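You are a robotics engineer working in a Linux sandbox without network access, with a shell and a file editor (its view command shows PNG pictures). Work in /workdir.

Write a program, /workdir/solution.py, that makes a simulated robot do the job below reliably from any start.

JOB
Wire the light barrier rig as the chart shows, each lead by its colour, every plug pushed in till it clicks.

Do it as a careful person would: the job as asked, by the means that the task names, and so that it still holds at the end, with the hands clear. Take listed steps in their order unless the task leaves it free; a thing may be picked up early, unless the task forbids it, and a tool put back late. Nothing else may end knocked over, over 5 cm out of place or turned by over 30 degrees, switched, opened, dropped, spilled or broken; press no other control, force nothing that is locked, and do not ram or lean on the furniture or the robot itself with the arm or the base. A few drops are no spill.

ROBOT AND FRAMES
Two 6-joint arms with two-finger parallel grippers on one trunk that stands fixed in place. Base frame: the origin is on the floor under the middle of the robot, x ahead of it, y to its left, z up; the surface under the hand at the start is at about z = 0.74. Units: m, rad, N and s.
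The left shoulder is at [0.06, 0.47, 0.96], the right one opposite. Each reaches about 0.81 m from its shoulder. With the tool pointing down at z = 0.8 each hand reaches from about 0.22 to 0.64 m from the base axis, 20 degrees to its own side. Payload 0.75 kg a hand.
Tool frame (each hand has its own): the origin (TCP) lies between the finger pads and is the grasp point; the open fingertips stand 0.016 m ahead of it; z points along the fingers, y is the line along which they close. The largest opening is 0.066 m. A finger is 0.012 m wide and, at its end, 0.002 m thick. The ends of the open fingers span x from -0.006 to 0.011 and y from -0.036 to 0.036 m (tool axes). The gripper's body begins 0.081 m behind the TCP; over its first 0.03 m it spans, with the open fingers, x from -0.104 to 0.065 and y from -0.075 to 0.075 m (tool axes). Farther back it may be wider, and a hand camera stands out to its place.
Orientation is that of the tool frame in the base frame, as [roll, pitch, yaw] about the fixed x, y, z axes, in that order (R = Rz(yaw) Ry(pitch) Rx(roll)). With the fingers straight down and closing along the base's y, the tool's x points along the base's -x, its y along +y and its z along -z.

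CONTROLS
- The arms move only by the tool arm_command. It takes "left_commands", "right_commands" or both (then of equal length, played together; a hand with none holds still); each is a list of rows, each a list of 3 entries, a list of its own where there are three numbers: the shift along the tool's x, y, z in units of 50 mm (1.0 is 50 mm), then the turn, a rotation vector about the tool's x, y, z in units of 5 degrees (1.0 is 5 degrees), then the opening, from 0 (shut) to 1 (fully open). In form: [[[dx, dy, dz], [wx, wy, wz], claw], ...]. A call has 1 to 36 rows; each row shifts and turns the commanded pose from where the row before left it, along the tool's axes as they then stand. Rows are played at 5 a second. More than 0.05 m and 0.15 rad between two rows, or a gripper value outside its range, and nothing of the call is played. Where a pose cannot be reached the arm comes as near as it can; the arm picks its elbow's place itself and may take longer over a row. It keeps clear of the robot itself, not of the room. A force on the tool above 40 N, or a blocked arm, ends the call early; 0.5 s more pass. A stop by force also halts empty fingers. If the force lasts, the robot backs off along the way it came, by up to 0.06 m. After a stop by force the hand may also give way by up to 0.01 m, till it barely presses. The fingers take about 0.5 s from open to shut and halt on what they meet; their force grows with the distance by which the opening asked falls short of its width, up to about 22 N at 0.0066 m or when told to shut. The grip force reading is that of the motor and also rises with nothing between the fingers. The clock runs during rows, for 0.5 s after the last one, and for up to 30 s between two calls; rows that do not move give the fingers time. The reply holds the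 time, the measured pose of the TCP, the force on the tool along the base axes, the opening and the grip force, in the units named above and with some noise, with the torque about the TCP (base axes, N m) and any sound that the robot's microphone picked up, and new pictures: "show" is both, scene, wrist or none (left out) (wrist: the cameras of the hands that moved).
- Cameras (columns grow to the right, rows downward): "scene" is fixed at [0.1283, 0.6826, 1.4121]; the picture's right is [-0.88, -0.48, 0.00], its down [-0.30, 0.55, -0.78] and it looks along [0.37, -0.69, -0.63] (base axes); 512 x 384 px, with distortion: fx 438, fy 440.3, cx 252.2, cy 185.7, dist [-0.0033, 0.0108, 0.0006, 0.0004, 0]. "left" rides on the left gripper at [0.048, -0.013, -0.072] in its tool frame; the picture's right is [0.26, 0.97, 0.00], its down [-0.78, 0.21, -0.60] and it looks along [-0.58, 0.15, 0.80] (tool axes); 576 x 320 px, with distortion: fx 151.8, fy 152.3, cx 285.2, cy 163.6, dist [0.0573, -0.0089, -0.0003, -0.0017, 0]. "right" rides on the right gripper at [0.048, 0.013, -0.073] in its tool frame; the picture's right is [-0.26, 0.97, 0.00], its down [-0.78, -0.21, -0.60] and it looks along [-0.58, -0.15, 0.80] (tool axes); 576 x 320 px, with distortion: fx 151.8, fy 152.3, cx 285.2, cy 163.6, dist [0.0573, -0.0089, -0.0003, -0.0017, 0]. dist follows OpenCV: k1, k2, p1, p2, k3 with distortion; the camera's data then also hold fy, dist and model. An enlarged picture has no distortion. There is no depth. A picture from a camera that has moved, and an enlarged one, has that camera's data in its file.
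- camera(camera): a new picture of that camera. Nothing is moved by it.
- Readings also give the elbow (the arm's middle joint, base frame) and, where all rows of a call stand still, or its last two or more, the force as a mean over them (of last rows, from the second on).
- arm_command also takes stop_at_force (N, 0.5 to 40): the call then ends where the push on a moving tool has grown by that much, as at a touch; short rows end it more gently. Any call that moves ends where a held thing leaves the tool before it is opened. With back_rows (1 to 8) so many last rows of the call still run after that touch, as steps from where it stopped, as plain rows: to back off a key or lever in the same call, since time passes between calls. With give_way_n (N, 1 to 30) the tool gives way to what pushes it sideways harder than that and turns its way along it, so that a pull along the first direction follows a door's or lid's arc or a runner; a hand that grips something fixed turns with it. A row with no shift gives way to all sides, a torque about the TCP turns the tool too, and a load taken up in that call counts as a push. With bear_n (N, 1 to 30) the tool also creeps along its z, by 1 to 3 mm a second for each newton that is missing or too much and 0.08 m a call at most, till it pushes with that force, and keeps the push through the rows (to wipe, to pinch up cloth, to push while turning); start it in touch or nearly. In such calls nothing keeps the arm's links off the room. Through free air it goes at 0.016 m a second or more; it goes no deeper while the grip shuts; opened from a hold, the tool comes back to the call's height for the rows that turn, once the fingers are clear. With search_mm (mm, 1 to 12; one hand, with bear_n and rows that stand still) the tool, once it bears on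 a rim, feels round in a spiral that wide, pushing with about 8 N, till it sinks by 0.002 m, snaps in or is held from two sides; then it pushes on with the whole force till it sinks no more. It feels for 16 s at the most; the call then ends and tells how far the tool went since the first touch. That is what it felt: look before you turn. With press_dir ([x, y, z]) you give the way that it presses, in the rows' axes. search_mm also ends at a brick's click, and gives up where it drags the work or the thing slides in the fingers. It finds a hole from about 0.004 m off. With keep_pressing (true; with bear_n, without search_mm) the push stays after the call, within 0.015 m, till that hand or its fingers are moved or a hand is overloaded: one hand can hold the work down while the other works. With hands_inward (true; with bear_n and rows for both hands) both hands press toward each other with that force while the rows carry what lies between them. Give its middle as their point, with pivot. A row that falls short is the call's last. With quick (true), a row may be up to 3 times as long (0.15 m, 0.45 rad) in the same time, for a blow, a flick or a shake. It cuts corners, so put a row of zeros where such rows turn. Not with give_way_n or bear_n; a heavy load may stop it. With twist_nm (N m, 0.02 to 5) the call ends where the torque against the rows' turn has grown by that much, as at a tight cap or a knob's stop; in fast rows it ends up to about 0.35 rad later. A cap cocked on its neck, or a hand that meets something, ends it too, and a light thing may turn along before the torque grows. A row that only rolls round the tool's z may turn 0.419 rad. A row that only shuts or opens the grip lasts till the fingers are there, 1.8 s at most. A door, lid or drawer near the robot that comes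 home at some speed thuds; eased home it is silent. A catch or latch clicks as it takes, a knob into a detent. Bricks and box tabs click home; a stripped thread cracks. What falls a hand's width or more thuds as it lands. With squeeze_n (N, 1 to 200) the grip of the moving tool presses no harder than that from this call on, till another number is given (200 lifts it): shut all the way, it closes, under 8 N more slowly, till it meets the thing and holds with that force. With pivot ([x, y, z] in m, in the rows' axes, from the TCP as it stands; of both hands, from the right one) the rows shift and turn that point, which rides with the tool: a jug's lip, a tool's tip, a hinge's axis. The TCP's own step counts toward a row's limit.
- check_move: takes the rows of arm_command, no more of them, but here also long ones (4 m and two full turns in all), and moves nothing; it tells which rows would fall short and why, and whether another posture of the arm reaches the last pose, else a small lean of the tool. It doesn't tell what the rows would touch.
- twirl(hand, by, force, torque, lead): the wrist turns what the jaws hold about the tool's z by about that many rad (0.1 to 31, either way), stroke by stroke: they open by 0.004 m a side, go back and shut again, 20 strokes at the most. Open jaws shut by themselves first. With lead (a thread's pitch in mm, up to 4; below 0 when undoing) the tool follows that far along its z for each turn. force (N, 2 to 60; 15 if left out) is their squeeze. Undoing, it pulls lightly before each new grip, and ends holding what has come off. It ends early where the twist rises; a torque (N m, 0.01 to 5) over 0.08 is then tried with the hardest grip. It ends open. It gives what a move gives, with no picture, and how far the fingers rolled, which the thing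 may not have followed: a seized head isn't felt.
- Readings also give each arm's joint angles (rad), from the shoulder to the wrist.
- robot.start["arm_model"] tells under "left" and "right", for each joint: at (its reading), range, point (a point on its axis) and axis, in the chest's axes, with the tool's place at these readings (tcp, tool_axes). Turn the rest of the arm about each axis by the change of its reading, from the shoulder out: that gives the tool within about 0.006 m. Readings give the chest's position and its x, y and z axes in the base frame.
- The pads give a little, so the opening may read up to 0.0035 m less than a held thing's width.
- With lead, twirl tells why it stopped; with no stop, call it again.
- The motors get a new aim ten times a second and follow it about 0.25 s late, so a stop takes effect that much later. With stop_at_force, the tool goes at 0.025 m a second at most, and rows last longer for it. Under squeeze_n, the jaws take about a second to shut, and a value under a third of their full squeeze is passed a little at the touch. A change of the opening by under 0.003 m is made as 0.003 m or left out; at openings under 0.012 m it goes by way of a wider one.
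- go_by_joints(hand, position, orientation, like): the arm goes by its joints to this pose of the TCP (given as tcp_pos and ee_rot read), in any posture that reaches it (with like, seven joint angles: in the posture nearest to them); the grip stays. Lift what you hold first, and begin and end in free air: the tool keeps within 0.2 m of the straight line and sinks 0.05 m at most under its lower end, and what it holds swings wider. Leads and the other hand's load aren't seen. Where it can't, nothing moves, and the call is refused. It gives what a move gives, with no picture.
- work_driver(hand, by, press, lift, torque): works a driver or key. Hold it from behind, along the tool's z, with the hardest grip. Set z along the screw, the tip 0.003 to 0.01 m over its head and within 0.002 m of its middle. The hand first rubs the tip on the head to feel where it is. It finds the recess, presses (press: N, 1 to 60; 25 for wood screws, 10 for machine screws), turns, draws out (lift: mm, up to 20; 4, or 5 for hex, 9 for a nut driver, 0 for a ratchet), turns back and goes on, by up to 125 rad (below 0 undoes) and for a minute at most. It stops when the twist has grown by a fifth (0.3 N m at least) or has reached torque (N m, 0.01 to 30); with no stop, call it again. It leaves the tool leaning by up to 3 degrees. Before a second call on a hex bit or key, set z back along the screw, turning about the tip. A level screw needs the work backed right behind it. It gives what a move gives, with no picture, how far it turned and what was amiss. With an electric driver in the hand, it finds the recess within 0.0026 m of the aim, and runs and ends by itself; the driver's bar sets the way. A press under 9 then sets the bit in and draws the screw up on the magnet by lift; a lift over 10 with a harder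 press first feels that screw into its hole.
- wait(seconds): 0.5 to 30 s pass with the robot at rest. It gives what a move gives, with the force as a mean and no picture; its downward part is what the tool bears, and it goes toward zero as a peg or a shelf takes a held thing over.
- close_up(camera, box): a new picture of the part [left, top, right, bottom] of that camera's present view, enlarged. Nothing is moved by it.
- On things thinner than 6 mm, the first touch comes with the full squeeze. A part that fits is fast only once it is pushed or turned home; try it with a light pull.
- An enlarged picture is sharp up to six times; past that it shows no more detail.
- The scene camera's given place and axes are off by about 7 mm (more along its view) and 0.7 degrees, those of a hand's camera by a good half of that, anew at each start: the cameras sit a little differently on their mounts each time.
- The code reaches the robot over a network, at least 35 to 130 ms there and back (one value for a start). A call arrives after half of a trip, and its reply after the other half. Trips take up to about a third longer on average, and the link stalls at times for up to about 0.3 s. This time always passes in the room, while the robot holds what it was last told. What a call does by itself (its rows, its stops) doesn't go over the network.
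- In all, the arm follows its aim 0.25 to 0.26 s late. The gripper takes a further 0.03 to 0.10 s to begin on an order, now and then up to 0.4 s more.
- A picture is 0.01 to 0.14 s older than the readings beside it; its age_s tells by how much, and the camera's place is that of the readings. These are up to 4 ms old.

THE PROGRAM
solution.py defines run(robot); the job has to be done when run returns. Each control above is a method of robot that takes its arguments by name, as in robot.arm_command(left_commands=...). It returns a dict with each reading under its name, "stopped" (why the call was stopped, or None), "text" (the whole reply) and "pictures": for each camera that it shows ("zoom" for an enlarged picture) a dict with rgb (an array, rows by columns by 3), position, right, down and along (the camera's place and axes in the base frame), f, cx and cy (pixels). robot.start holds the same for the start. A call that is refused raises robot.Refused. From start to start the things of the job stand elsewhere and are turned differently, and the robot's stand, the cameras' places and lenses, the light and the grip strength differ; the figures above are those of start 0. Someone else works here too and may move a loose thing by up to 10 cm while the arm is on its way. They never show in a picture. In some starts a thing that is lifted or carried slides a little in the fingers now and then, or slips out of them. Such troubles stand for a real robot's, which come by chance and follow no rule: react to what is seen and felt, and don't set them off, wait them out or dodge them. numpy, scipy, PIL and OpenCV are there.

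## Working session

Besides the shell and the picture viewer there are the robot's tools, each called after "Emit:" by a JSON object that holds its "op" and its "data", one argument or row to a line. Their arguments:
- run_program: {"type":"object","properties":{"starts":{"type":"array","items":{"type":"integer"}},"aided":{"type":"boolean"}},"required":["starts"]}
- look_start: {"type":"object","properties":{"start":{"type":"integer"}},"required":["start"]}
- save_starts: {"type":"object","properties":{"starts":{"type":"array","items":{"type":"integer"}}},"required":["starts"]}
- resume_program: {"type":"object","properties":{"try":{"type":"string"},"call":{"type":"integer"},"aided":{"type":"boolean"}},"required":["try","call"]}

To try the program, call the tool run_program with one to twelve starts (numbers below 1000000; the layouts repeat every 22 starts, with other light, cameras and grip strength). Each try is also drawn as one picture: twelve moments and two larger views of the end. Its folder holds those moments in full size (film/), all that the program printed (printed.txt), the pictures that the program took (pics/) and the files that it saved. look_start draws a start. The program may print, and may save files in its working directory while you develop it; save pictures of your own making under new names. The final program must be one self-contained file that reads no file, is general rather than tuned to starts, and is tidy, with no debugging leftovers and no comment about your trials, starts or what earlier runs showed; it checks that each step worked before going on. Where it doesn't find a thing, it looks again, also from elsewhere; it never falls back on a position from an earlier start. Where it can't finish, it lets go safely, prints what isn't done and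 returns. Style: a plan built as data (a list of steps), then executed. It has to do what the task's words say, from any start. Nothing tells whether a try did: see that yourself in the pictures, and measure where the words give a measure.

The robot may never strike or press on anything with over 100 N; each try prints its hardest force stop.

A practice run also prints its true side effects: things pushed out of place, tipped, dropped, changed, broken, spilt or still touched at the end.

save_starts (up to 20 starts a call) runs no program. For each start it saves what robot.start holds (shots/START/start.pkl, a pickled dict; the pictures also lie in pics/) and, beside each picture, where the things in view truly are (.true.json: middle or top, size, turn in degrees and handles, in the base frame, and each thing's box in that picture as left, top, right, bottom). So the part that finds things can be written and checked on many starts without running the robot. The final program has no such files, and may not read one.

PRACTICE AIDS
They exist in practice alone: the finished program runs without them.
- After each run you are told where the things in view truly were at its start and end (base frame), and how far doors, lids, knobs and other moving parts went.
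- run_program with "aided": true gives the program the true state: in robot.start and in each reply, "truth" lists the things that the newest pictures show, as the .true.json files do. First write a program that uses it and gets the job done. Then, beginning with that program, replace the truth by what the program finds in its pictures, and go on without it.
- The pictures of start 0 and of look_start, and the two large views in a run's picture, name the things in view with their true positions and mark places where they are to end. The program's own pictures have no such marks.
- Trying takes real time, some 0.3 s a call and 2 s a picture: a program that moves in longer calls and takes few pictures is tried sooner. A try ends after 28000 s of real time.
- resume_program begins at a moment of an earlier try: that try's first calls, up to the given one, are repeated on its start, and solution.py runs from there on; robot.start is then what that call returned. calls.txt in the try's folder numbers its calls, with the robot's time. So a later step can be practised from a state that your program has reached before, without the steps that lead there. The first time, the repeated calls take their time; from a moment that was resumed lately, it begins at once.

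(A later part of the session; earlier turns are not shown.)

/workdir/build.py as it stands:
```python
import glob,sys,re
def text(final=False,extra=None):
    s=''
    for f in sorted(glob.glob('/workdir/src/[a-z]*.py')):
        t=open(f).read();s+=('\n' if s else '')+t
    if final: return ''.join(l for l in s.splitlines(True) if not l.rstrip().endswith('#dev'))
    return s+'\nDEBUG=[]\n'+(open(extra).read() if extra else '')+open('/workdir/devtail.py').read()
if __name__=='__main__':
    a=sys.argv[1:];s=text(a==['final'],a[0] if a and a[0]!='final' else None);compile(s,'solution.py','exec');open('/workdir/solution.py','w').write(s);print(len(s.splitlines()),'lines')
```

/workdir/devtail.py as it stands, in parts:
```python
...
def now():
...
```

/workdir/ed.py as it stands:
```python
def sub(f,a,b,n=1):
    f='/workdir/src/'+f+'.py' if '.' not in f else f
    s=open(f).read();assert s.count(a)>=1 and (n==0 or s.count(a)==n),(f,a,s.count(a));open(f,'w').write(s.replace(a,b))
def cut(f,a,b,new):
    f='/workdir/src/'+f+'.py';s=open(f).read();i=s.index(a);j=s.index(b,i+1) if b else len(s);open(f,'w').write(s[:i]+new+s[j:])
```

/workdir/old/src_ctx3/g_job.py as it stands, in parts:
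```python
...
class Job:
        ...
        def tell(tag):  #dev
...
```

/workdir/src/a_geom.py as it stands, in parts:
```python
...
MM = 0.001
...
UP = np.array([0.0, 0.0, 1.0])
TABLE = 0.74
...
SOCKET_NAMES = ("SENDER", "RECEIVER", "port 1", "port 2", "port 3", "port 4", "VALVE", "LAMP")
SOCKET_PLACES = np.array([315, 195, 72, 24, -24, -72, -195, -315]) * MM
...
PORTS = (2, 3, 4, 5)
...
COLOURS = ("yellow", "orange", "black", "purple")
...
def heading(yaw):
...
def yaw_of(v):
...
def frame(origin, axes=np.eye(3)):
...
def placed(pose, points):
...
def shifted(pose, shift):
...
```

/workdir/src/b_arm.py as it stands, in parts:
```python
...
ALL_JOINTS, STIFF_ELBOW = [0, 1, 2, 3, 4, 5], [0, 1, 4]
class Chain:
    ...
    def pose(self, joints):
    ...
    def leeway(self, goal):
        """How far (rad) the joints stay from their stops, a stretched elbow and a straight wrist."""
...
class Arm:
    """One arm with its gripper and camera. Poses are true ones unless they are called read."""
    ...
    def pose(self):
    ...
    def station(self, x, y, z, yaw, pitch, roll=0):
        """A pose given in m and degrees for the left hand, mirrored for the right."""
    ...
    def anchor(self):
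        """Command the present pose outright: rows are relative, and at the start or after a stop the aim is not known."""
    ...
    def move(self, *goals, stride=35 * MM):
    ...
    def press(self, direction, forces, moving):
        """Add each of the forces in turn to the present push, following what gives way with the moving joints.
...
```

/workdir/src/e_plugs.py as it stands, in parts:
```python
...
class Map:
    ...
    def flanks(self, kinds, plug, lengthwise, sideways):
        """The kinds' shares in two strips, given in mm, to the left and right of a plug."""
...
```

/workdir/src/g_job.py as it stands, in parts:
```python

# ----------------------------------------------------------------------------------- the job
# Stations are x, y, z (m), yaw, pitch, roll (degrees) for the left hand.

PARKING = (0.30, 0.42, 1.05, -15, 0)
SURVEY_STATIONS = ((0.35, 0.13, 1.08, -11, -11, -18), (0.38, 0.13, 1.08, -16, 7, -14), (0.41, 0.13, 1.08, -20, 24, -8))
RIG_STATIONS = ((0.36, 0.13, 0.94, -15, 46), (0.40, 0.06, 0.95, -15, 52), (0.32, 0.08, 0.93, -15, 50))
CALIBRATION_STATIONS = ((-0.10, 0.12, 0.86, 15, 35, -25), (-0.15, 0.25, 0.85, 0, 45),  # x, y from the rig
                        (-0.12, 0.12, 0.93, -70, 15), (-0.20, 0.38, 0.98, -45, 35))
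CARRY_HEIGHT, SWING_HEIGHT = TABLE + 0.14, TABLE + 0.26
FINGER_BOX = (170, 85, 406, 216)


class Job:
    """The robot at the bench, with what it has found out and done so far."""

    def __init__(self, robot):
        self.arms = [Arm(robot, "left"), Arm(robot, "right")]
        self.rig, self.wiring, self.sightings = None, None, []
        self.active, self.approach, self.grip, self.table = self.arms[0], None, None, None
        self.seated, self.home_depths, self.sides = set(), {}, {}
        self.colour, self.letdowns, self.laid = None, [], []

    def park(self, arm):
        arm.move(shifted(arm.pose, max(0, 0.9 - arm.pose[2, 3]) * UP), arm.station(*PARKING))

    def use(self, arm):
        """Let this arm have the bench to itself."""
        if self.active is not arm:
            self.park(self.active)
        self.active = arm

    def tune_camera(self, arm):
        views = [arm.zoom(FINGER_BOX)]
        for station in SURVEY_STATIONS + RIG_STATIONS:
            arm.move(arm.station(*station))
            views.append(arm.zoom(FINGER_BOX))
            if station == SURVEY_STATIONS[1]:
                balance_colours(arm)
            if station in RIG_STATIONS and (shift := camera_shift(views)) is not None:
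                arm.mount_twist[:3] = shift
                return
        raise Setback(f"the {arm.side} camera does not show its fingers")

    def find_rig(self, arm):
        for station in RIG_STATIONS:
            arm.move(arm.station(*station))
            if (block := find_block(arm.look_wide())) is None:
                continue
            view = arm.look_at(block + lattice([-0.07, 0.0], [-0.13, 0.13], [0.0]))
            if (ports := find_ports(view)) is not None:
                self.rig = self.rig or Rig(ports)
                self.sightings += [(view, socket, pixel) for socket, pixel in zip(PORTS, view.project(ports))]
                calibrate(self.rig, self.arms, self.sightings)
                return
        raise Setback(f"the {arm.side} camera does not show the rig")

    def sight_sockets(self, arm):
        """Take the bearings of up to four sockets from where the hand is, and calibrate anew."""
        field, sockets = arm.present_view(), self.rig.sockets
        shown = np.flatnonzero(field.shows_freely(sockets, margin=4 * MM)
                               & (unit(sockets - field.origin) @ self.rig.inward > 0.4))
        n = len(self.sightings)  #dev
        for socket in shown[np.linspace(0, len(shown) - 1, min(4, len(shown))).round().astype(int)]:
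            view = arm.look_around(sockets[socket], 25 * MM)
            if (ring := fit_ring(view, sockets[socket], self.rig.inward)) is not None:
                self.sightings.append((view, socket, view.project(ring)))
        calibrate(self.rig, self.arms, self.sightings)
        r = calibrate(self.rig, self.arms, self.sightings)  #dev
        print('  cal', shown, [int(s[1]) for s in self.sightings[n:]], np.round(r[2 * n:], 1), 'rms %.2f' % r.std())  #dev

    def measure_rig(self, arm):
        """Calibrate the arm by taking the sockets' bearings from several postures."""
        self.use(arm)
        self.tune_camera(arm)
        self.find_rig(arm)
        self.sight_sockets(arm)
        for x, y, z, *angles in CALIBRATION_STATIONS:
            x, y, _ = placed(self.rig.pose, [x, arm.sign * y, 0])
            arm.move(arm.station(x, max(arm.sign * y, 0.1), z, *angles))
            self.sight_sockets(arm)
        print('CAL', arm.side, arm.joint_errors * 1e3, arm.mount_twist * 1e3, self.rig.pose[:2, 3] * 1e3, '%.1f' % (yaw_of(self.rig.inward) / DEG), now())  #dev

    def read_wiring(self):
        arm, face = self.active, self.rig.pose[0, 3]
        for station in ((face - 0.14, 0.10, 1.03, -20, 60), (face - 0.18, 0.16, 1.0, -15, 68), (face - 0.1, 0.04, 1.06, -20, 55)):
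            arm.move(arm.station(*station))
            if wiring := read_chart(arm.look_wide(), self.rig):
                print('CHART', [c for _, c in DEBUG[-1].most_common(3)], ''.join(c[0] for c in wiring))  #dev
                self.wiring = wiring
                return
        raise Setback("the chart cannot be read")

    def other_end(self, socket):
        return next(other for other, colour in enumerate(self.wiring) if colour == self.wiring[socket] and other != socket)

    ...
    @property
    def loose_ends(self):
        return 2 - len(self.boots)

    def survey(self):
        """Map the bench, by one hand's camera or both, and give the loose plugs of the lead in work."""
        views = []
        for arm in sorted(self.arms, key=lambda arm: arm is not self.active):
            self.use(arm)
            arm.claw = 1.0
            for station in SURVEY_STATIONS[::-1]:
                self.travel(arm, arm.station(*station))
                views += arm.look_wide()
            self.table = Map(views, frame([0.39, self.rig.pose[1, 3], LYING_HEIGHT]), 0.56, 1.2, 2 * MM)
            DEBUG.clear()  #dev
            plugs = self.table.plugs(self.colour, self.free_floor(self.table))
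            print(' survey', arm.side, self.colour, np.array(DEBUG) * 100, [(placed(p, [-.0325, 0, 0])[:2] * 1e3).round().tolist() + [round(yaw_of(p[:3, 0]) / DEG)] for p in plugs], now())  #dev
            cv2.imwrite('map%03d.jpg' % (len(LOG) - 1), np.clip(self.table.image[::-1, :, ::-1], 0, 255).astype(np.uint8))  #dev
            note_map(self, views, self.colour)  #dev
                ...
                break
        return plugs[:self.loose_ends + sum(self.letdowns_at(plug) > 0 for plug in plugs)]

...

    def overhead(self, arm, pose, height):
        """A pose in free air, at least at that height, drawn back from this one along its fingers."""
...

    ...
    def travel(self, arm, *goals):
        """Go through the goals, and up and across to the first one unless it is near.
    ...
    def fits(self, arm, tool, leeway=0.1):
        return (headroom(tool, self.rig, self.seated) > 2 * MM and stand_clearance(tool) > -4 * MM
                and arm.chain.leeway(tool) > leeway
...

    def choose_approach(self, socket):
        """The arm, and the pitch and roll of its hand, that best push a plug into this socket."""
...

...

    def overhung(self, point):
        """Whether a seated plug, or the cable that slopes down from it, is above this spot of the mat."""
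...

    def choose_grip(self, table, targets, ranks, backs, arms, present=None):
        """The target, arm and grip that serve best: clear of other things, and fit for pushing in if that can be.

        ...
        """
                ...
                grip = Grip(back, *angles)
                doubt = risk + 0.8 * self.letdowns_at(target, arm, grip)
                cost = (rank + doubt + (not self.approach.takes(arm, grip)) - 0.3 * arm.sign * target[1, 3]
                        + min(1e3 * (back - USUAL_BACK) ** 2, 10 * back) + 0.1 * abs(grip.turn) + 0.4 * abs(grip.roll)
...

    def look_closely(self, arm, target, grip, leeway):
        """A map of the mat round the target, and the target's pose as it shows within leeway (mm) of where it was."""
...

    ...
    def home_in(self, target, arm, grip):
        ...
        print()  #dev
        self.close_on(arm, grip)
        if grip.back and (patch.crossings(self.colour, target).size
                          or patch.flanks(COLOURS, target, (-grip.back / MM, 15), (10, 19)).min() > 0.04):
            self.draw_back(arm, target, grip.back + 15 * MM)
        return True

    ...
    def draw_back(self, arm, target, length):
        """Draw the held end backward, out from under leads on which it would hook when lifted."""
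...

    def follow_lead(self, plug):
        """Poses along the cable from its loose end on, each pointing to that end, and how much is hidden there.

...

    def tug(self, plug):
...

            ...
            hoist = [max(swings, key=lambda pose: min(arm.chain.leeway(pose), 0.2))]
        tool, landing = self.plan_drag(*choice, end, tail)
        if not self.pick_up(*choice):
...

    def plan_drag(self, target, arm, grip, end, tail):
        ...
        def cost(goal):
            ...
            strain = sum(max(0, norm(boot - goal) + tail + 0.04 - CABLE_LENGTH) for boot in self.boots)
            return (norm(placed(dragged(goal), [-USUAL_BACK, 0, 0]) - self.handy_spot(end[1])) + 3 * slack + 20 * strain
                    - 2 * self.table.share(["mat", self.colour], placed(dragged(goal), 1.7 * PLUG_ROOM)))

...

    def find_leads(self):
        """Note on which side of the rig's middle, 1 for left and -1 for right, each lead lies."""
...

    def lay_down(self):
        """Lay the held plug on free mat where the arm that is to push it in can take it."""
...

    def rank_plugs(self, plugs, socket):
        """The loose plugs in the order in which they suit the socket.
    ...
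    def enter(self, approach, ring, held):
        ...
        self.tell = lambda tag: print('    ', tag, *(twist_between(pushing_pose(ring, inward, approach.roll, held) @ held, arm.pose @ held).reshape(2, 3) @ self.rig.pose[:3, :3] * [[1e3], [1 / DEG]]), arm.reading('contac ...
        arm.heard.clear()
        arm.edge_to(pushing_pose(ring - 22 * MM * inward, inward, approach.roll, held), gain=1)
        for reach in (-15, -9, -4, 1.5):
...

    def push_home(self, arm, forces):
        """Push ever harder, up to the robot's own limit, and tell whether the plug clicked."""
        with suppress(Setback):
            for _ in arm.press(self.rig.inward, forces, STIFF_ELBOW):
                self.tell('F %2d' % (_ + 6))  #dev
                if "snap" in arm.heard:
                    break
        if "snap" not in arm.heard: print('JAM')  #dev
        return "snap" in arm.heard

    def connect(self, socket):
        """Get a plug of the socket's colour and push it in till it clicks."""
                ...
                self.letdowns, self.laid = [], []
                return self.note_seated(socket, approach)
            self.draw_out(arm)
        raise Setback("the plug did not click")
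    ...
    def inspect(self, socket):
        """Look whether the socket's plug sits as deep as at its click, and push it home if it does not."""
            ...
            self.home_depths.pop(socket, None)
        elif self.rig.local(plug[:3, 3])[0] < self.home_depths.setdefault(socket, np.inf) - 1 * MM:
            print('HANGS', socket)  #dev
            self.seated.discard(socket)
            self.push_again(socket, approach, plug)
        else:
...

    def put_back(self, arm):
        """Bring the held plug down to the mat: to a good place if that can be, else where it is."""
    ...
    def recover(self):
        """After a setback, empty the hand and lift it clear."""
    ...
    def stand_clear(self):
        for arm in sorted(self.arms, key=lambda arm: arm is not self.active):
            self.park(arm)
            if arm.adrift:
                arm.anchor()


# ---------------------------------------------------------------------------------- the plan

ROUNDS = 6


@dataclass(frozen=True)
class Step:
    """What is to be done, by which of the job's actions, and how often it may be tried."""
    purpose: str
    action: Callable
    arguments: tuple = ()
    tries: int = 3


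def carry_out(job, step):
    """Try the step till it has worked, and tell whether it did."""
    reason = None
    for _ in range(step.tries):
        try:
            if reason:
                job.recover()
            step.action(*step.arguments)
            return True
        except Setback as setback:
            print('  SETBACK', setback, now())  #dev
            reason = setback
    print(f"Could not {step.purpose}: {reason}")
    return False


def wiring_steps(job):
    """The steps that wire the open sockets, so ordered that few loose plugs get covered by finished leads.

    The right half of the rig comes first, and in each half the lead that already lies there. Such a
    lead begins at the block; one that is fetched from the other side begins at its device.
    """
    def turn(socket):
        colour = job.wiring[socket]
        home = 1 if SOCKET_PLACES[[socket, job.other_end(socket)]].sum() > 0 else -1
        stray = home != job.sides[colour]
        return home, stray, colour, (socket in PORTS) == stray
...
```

View /workdir/v/a.png

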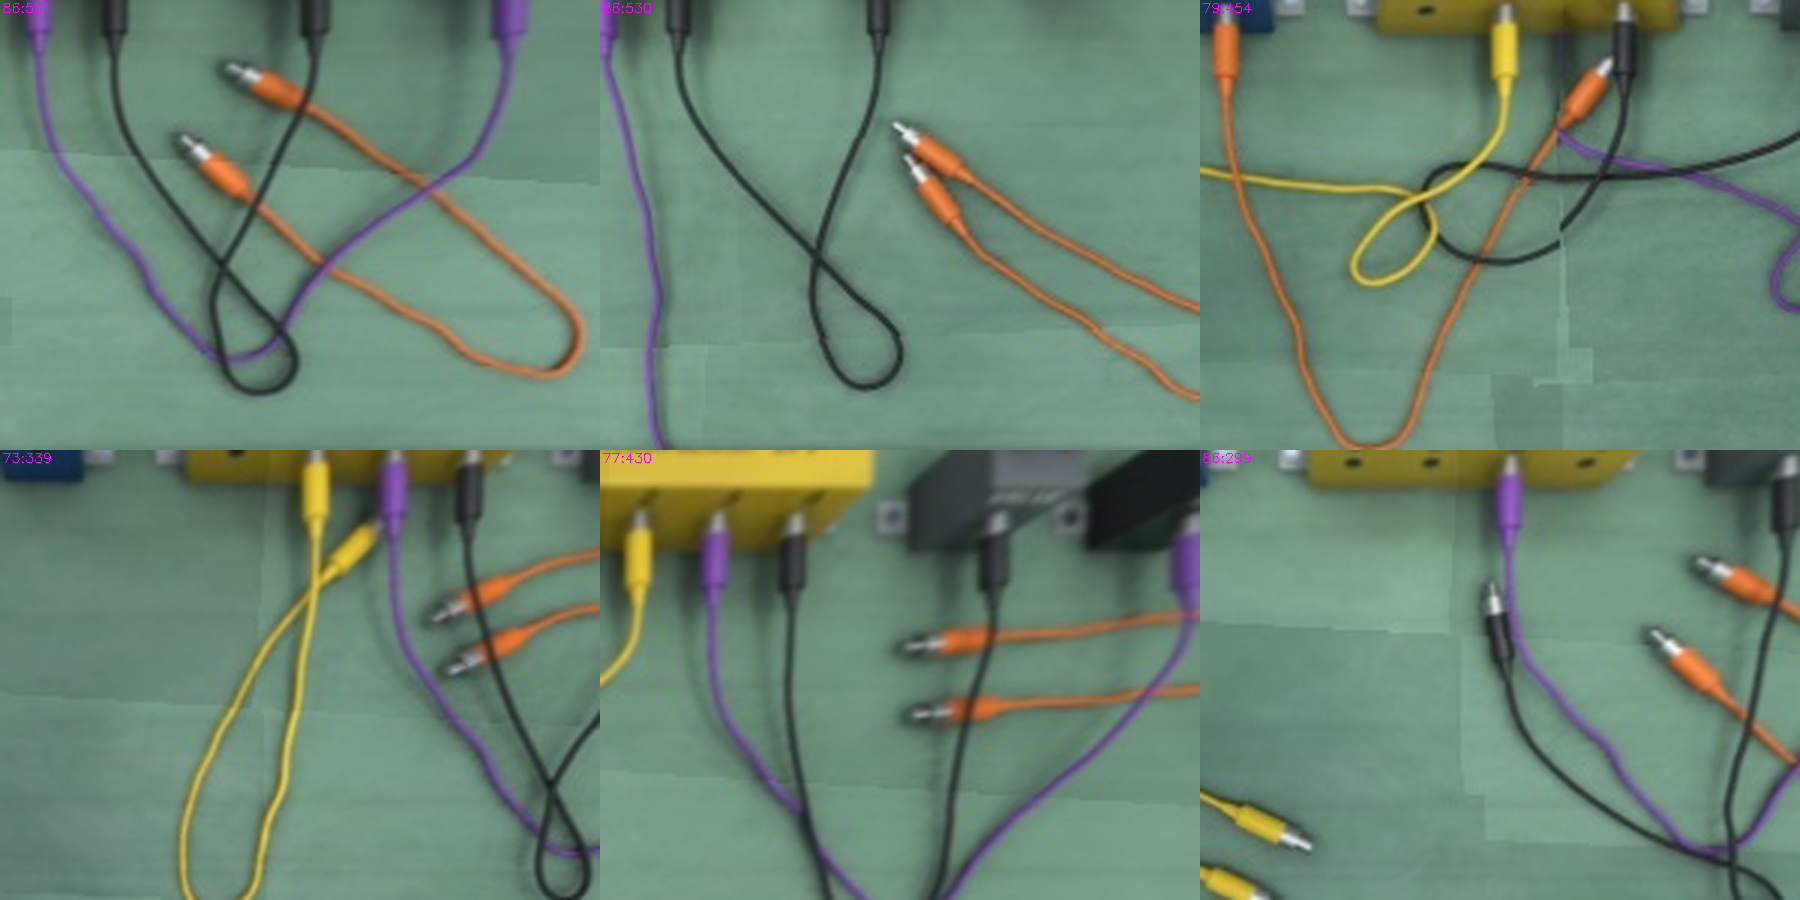

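```bash
cd /workdir && python - <<'E'
import re,os
s=open('src/g_job.py').read()
body=s[s.index('    def park(self'):s.index('# ---------------------------------------------------------------------------------- the plan')]
parts=re.split(r'\n(?=    (?:@property\n    )?def )(?<!@property\n)',"\n"+body)
M={}
for p in parts:
    if p.strip(): M[re.search(r'def (\w+)',p).group(1)]=p.rstrip()+'\n'
print(list(M))
used=set()
def take(*names):
    used.update(names);return '\n'.join(M[n] for n in names)
M['draw_back']='''    def draw_back(self, arm, spot, length):
        """Draw the end that is held at this spot backward, out from under leads on which it would hook when lifted.

        Where the fingers shove another lead along, they go farther and come back, so as to leave it behind.
        """
        others, backward = set(COLOURS) - {self.colour}, -heading(yaw_of(spot[:3, 0]))
        extra = 40 * MM * (self.table.flanks(others, spot, (-length / MM - 25, -10), (0, 8)).min() > 0.015)
        for part in np.linspace(length + extra, extra, 6):
            if self.fits(arm, away := shifted(arm.pose, 4 * MM * UP + part * backward), 0.03):
                print('DRAW%d' % (1e3 * part) + '+' * bool(extra))  #dev
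                return arm.move(away, shifted(away, -extra * backward), stride=12 * MM)
'''
M['home_in']=M['home_in'].replace('self.draw_back(arm, target, grip.back + 15 * MM)','self.draw_back(arm, target @ frame([-grip.back, 0, 0]), grip.back + 15 * MM)')
M['enter']=M['enter'].replace('        arm.heard.clear()\n','')
M['push_again']=M['push_again'].replace('        arm.heard.clear()\n','').replace('''plug):
        arm, grip''','''plug):
        """Grip a plug that is in its socket and push it; if it does not click, it has to have been home already."""
        arm, grip''',1)
M['push_home']='''    def push_home(self, arm, forces):
        """Push ever harder, up to the robot's own limit, and tell whether the plug clicked."""
        clicks = arm.sounds["snap"]
        with suppress(Setback):
            for _ in arm.press(self.rig.inward, forces, STIFF_ELBOW):
                self.tell('F %2d' % (_ + 6))  #dev
                if arm.sounds["snap"] > clicks:
                    break
        if arm.sounds["snap"] == clicks: print('JAM')  #dev
        return arm.sounds["snap"] > clicks
'''
M['inspect']='''    def inspect(self, socket, tolerance=1 * MM):
        """Look whether the socket's plug sits as deep as at its click, and push it home if it does not."""
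'''+M['inspect'].split('"""\n',1)[1].replace('np.inf) - 1 * MM:','np.inf) - tolerance:')
M['count_clicks']='''    def count_clicks(self):
        """Push the plugs again, one by one, while fewer have been heard to click and stay than seem to be home."""
        for socket in sorted(self.seated):
            if sum(arm.sounds["snap"] - arm.sounds["pop"] for arm in self.arms) < len(self.seated):
                print('DOUBT', socket)  #dev
                self.inspect(socket, tolerance=-np.inf)
'''
head=s[:s.index('class Job:')].replace('----------------------------------------------------------------------------------- the job','--------------------------------------------------------------------------------- the bench').replace('CARRY_HEIGHT, SWING_HEIGHT = TABLE + 0.14, TABLE + 0.26\n','')
open('src/g_bench.py','w').write(head+'''class Bench:
    """The two arms, and the rig and the chart as they have measured and read them."""

    def __init__(self, robot):
        self.arms = [Arm(robot, "left"), Arm(robot, "right")]
        self.active, self.rig, self.wiring, self.sightings = self.arms[0], None, None, []

'''+take('park','use','stand_clear','tune_camera','find_rig','sight_sockets','measure_rig','read_wiring','other_end'))
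open('src/h_leads.py','w').write('''
# --------------------------------------------------------------------------------- the leads

CARRY_HEIGHT, SWING_HEIGHT = TABLE + 0.14, TABLE + 0.26


class LeadHandling(Bench):
    """Finds the loose ends of the lead in work, and gets one of them into a hand."""

    def __init__(self, robot):
        super().__init__(robot)
        self.seated = set()  # the sockets whose plugs are home
        self.colour, self.approach, self.grip, self.table = None, None, None, None
        self.letdowns, self.laid = [], []  # where picks of the present end have failed, and where it has been laid

'''+take('turn_to','boots','loose_ends','survey','letdowns_at','free_floor','overhead','steady','travel','fits','overhung','choose_grip','look_closely','pick_up','home_in','close_on','draw_back','follow_lead','tug','plan_drag','handy_spot','let_go','lay_down','rank_plugs','fetch'))
open('src/i_job.py','w').write('''
# ----------------------------------------------------------------------------------- the job

class Job(LeadHandling):
    """The actions of which the plan is made."""

    def __init__(self, robot):
        super().__init__(robot)
        self.home_depths = {}  # how deep each socket's plug sat after its click; infinite if it has not clicked
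        self.sides = {}

    @property
    def open_sockets(self):
        return [socket for socket in range(len(SOCKET_NAMES)) if socket not in self.seated]

'''+take('find_leads','choose_approach','line_up','enter','push_home','connect','draw_out','plug_in','note_seated','inspect','push_again','count_clicks','put_back','recover'))
print(set(M)-used)
open('src/j_plan.py','w').write('''
# ---------------------------------------------------------------------------------- the plan

ROUNDS = 6


@dataclass(frozen=True)
class Step:
    """What is to be done, by which of the job's actions, and how often it may be tried."""
    purpose: str
    action: Callable
    arguments: tuple = ()
    tries: int = 4


def carry_out(job, step):
    """Try the step till it has worked, and tell whether it did. A fit with nothing to go by raises ValueError."""
    for _ in range(step.tries):
        try:
            step.action(*step.arguments)
            return True
        except (Setback, ValueError) as setback:
            print('  SETBACK', setback, now())  #dev
            if isinstance(setback, ValueError): traceback.print_exc(file=sys.stdout)  #dev
            reason = setback
        for _ in range(3):
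            with suppress(Setback):
                job.recover()
                break
    print(f"Could not {step.purpose}: {reason}")
    return False


def preparation_plan(job):
    return [Step("move the hands aside", job.stand_clear),
            *(Step(f"measure the rig with the {arm.side} hand", job.measure_rig, (arm,)) for arm in job.arms),
            Step("read the chart", job.read_wiring),
            Step("find the leads", job.find_leads)]


def wiring_plan(job):
    """Wire the open sockets, in such an order that few loose plugs get covered by finished leads, and check all.

    The right half of the rig comes first, and in each half the lead that already lies there. Such a
    lead begins at the block; one that is fetched from the other side begins at its device.
    """
    def turn(socket):
        colour = job.wiring[socket]
        home = 1 if SOCKET_PLACES[[socket, job.other_end(socket)]].sum() > 0 else -1
        stray = home != job.sides[colour]
        return home, stray, colour, (socket in PORTS) == stray

    return [*(Step(f"plug the {job.wiring[socket]} lead into {SOCKET_NAMES[socket]}", job.connect, (socket,))
              for socket in sorted(job.open_sockets, key=turn)),
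            *(Step(f"check {name}", job.inspect, (socket,)) for socket, name in enumerate(SOCKET_NAMES)),
            Step("account for every click", job.count_clicks)]


def closing_plan(job):
    return [Step("move the hands clear", job.stand_clear)]


def run(robot):
    job = Job(robot)
    if all(carry_out(job, step) for step in preparation_plan(job)):
        for _ in range(ROUNDS):
            for step in wiring_plan(job):
                carry_out(job, step)
            if not job.open_sockets:
                break
    for step in closing_plan(job):
        carry_out(job, step)
    if job.open_sockets:
        print("Not done: no plug is home in", ", ".join(SOCKET_NAMES[socket] for socket in job.open_sockets))
    print('SEATED', len(job.seated))  #dev
''')
os.rename('src/g_job.py','old/g_job_032.py')
E
python build.py; grep -n "def steady" -A6 src/h_leads.py; grep -n "def overhead" -A7 src/h_leads.py
```

```text
['park', 'use', 'tune_camera', 'find_rig', 'sight_sockets', 'measure_rig', 'read_wiring', 'other_end', 'boots', 'loose_ends', 'survey', 'letdowns_at', 'free_floor', 'overhead', 'steady', 'travel', 'fits', 'choose_approach', 'overhung', 'choose_grip', 'look_closely', 'pick_up', 'home_in', 'close_on', 'draw_back', 'follow_lead', 'tug', 'plan_drag', 'turn_to', 'find_leads', 'handy_spot', 'let_go', 'lay_down', 'rank_plugs', 'fetch', 'line_up', 'enter', 'push_home', 'connect', 'draw_out', 'plug_in', 'note_seated', 'inspect', 'push_again', 'put_back', 'recover', 'stand_clear']
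set()
1677 lines
70:    def steady(self, arm):
71-        """After a stop, lift the hand clear and command its pose anew."""
72-        if arm.adrift:
73-            arm.move(self.overhead(arm, arm.pose, CARRY_HEIGHT))
74-            arm.anchor()
75-
76-    def travel(self, arm, *goals):
63:    def overhead(self, arm, pose, height):
64-        """A pose in free air, at least at that height, drawn back from this one along its fingers."""
65-        spot = placed(pose, [0, 0, max(0, height - pose[2, 3]) / pose[2, 2]])
66-        spot[0] = np.clip(spot[0], 0.28, self.rig.pose[0, 3] - 0.08)
67-        choices = [frame(place, pose[:3, :3]) for place in np.linspace(spot, [0.33, 0.25 * arm.sign, spot[2]], 20)]
68-        return next((choice for choice in choices if arm.chain.leeway(choice) > 0.08), shifted(pose, 30 * MM * UP))
69-
70-    def steady(self, arm):
```

```bash
cd /workdir && python - <<'E'
from ed import *
cut('h_leads','    def overhead(self','    def travel(self','')
sub('h_leads','''CARRY_HEIGHT, SWING_HEIGHT = TABLE + 0.14, TABLE + 0.26


''','')
sub('g_bench','FINGER_BOX =','CARRY_HEIGHT, SWING_HEIGHT = TABLE + 0.14, TABLE + 0.26\nFINGER_BOX =')
cut('g_bench','    def park(self','    def use(self','''    def overhead(self, arm, pose, height):
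        """A pose in free air, at least at that height if it can be reached, drawn back from this one along its fingers."""
        spot = placed(pose, [0, 0, max(0, height - pose[2, 3]) / min(pose[2, 2], -0.3)])
        spot[0] = np.clip(spot[0], 0.28, self.rig.pose[0, 3] - 0.08 if self.rig else np.inf)
        for place in np.linspace(spot, [0.33, 0.25 * arm.sign, spot[2]], 20):
            if arm.chain.leeway(choice := frame(place, pose[:3, :3])) > 0.08:
                return choice
        raised = shifted(pose, 30 * MM * UP)
        return raised if arm.chain.leeway(raised) > 0 else pose

    def steady(self, arm):
        """After a stop, lift the hand clear and command its pose anew."""
        if arm.adrift:
            arm.move(self.overhead(arm, arm.pose, CARRY_HEIGHT))
            arm.anchor()

    def park(self, arm):
        arm.move(self.overhead(arm, arm.pose, CARRY_HEIGHT + 0.02), arm.station(*PARKING))
        if arm.adrift:
            arm.anchor()

''')
sub('g_bench','''            self.park(arm)
            if arm.adrift:
                arm.anchor()
''','''            self.park(arm)
''')
E
grep -n "SOCKET [12]" runs/032_start86/out.txt runs/032_start79/out.txt runs/031_start64/out.txt; python res.py 32 86 492 12
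```

```text
runs/032_start86/out.txt:223:SOCKET 1 orange left 20.0 0.0 [492 t=528]
runs/032_start86/out.txt:237:SOCKET 1 orange left 20.0 0.0 [521 t=563]
runs/032_start86/out.txt:270:SOCKET 2 orange left 20.0 0.0 [584 t=632]
runs/032_start79/out.txt:180:SOCKET 1 orange left 20.0 0.0 [370 t=404]
runs/032_start79/out.txt:214:SOCKET 2 orange left 20.0 0.0 [435 t=482]
runs/032_start79/out.txt:228:SOCKET 2 orange left 20.0 0.0 [470 t=524]
runs/031_start64/out.txt:219:SOCKET 1 orange left 20.0 0.0 [467 t=483]
runs/031_start64/out.txt:232:SOCKET 1 orange left 20.0 0.0 [495 t=518]
runs/031_start64/out.txt:260:SOCKET 2 orange left 20.0 0.0 [538 t=560]
1692 lines
left 0.00010498984246567853
right 7.650728752506637e-05
```

Emit:
{"op": "resume_program", "data": {
  "try": "032_start86",
  "call": 492
}}

```text
start 86: the program ran to its end; ended at 730 s after 175 calls; force stops 1, the hardest at 40 N; side effects: none; picture: runs/033_start86/film.png
truly, at the start (base frame, m): yellow lead middle [0.335, 0.34, 0.743]; yellow plug middle [0.246, 0.207, 0.747], turned 147.0 degrees; yellow plug middle [0.288, 0.188, 0.747], turned -15.0 degrees; orange lead middle [0.336, -0.233, 0.744]; orange plug middle [0.373, -0.084, 0.747], turned 157.0 degrees; orange plug middle [0.418, -0.089, 0.747], turned 151.0 degrees; black lead middle [0.454, 0.267, 0.744]; black plug middle [0.38, 0.14, 0.747], turned 143.0 degrees; black plug middle [0.419, 0.112, 0.747], turned -34.0 degrees; purple lead middle [0.263, -0.249, 0.744]; purple plug middle [0.245, -0.09, 0.747], turned 1.0 degrees; purple plug middle [0.291, -0.092, 0.747], turned -2.0 degrees
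truly, at the end (base frame, m): yellow lead middle [0.396, 0.23, 0.754]; yellow plug middle [0.495, 0.084, 0.776], turned -100.0 degrees; yellow plug middle [0.495, 0.375, 0.777], turned 87.0 degrees; orange lead middle [0.346, 0.191, 0.768]; orange plug middle [0.495, 0.132, 0.776], turned -90.0 degrees; orange plug middle [0.495, 0.255, 0.776], turned -91.0 degrees; black lead middle [0.349, -0.077, 0.76]; black plug middle [0.495, -0.134, 0.776], turned -88.0 degrees; black plug middle [0.495, -0.012, 0.776], turned -93.0 degrees; purple lead middle [0.357, -0.122, 0.765]; purple plug middle [0.495, 0.035, 0.776], turned -91.0 degrees; purple plug middle [0.494, -0.255, 0.777], turned 97.0 degrees; wiring chart middle [0.713, 0.196, 0.873], turned -93.0 degrees
```

```bash
cd /workdir && python brief.py 33; python res.py 32 79 435 2
```

```text
== 033_start86 
1o l: m11 R72/0/0/0 DRAW127+ lay(395,75,50) m36 L28 <snap>
2o l: m76 R16/42/-26/0 c0.16 DRAW31 lay(380,60,25) m101 TUG 70 0.00 L0/0/-8/0 PULL [272  42] [344 159] 0.06 DRAW0 m124 L43 lay(425,45,-25) m147 L31 <snap> SEATED {0, 1, 2, 3, 4, 5, 6, 7} END [175 t=730] real 333 cpu 23
1692 lines
left 0.0008973459551721228
right 0.00019126961267346848
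```

Emit:
{"op": "resume_program", "data": {
  "try": "032_start79",
  "call": 435
}}

```text
start 79: the program ran to its end; ended at 564 s after 73 calls; force stops 0; side effects: none; picture: runs/034_start79/film.png
truly, at the start (base frame, m): yellow lead middle [0.328, 0.349, 0.743]; yellow plug middle [0.298, 0.187, 0.747], turned 34.0 degrees; yellow plug middle [0.348, 0.195, 0.748], turned -180.0 degrees; orange lead middle [0.334, -0.183, 0.743]; orange plug middle [0.401, -0.038, 0.747], turned 140.0 degrees; orange plug middle [0.439, -0.063, 0.747], turned -25.0 degrees; black lead middle [0.336, 0.328, 0.745]; black plug middle [0.398, 0.174, 0.747], turned 40.0 degrees; black plug middle [0.435, 0.212, 0.747], turned -157.0 degrees; purple lead middle [0.418, -0.087, 0.748]; purple plug middle [0.316, 0.033, 0.747], turned -153.0 degrees; purple plug middle [0.355, 0.056, 0.747], turned 36.0 degrees; wiring chart middle [0.71, 0.013, 0.873], turned -96.0 degrees
truly, at the end (base frame, m): yellow lead middle [0.392, 0.153, 0.766]; yellow plug middle [0.495, 0.034, 0.776], turned -94.0 degrees; yellow plug middle [0.495, 0.325, 0.776], turned 90.0 degrees; orange lead middle [0.341, 0.144, 0.753]; orange plug middle [0.495, 0.205, 0.776], turned 72.0 degrees; orange plug middle [0.495, 0.082, 0.776], turned 33.0 degrees; black lead middle [0.392, -0.035, 0.777]; black plug middle [0.495, -0.183, 0.776], turned -94.0 degrees; black plug middle [0.494, -0.061, 0.777], turned -93.0 degrees; purple lead middle [0.399, -0.17, 0.756]; purple plug middle [0.495, -0.014, 0.776], turned 84.0 degrees; purple plug middle [0.495, -0.305, 0.776], turned 93.0 degrees; wiring chart middle [0.71, 0.013, 0.873], turned -96.0 degrees
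```

```bash
cd /workdir && python brief.py 34
```

```text
== 034_start79 
2o l: m11 m21 TUG 70 0.00 L0/0/0/0 PULL [394  26] [282  -1] 0.06 DRAW114+ m44 L37 <snap> SEATED {0, 1, 2, 3, 4, 5, 6, 7} END [73 t=564] real 136 cpu 12
```

```bash
cd /workdir && python build.py
```

```text
1678 lines
```

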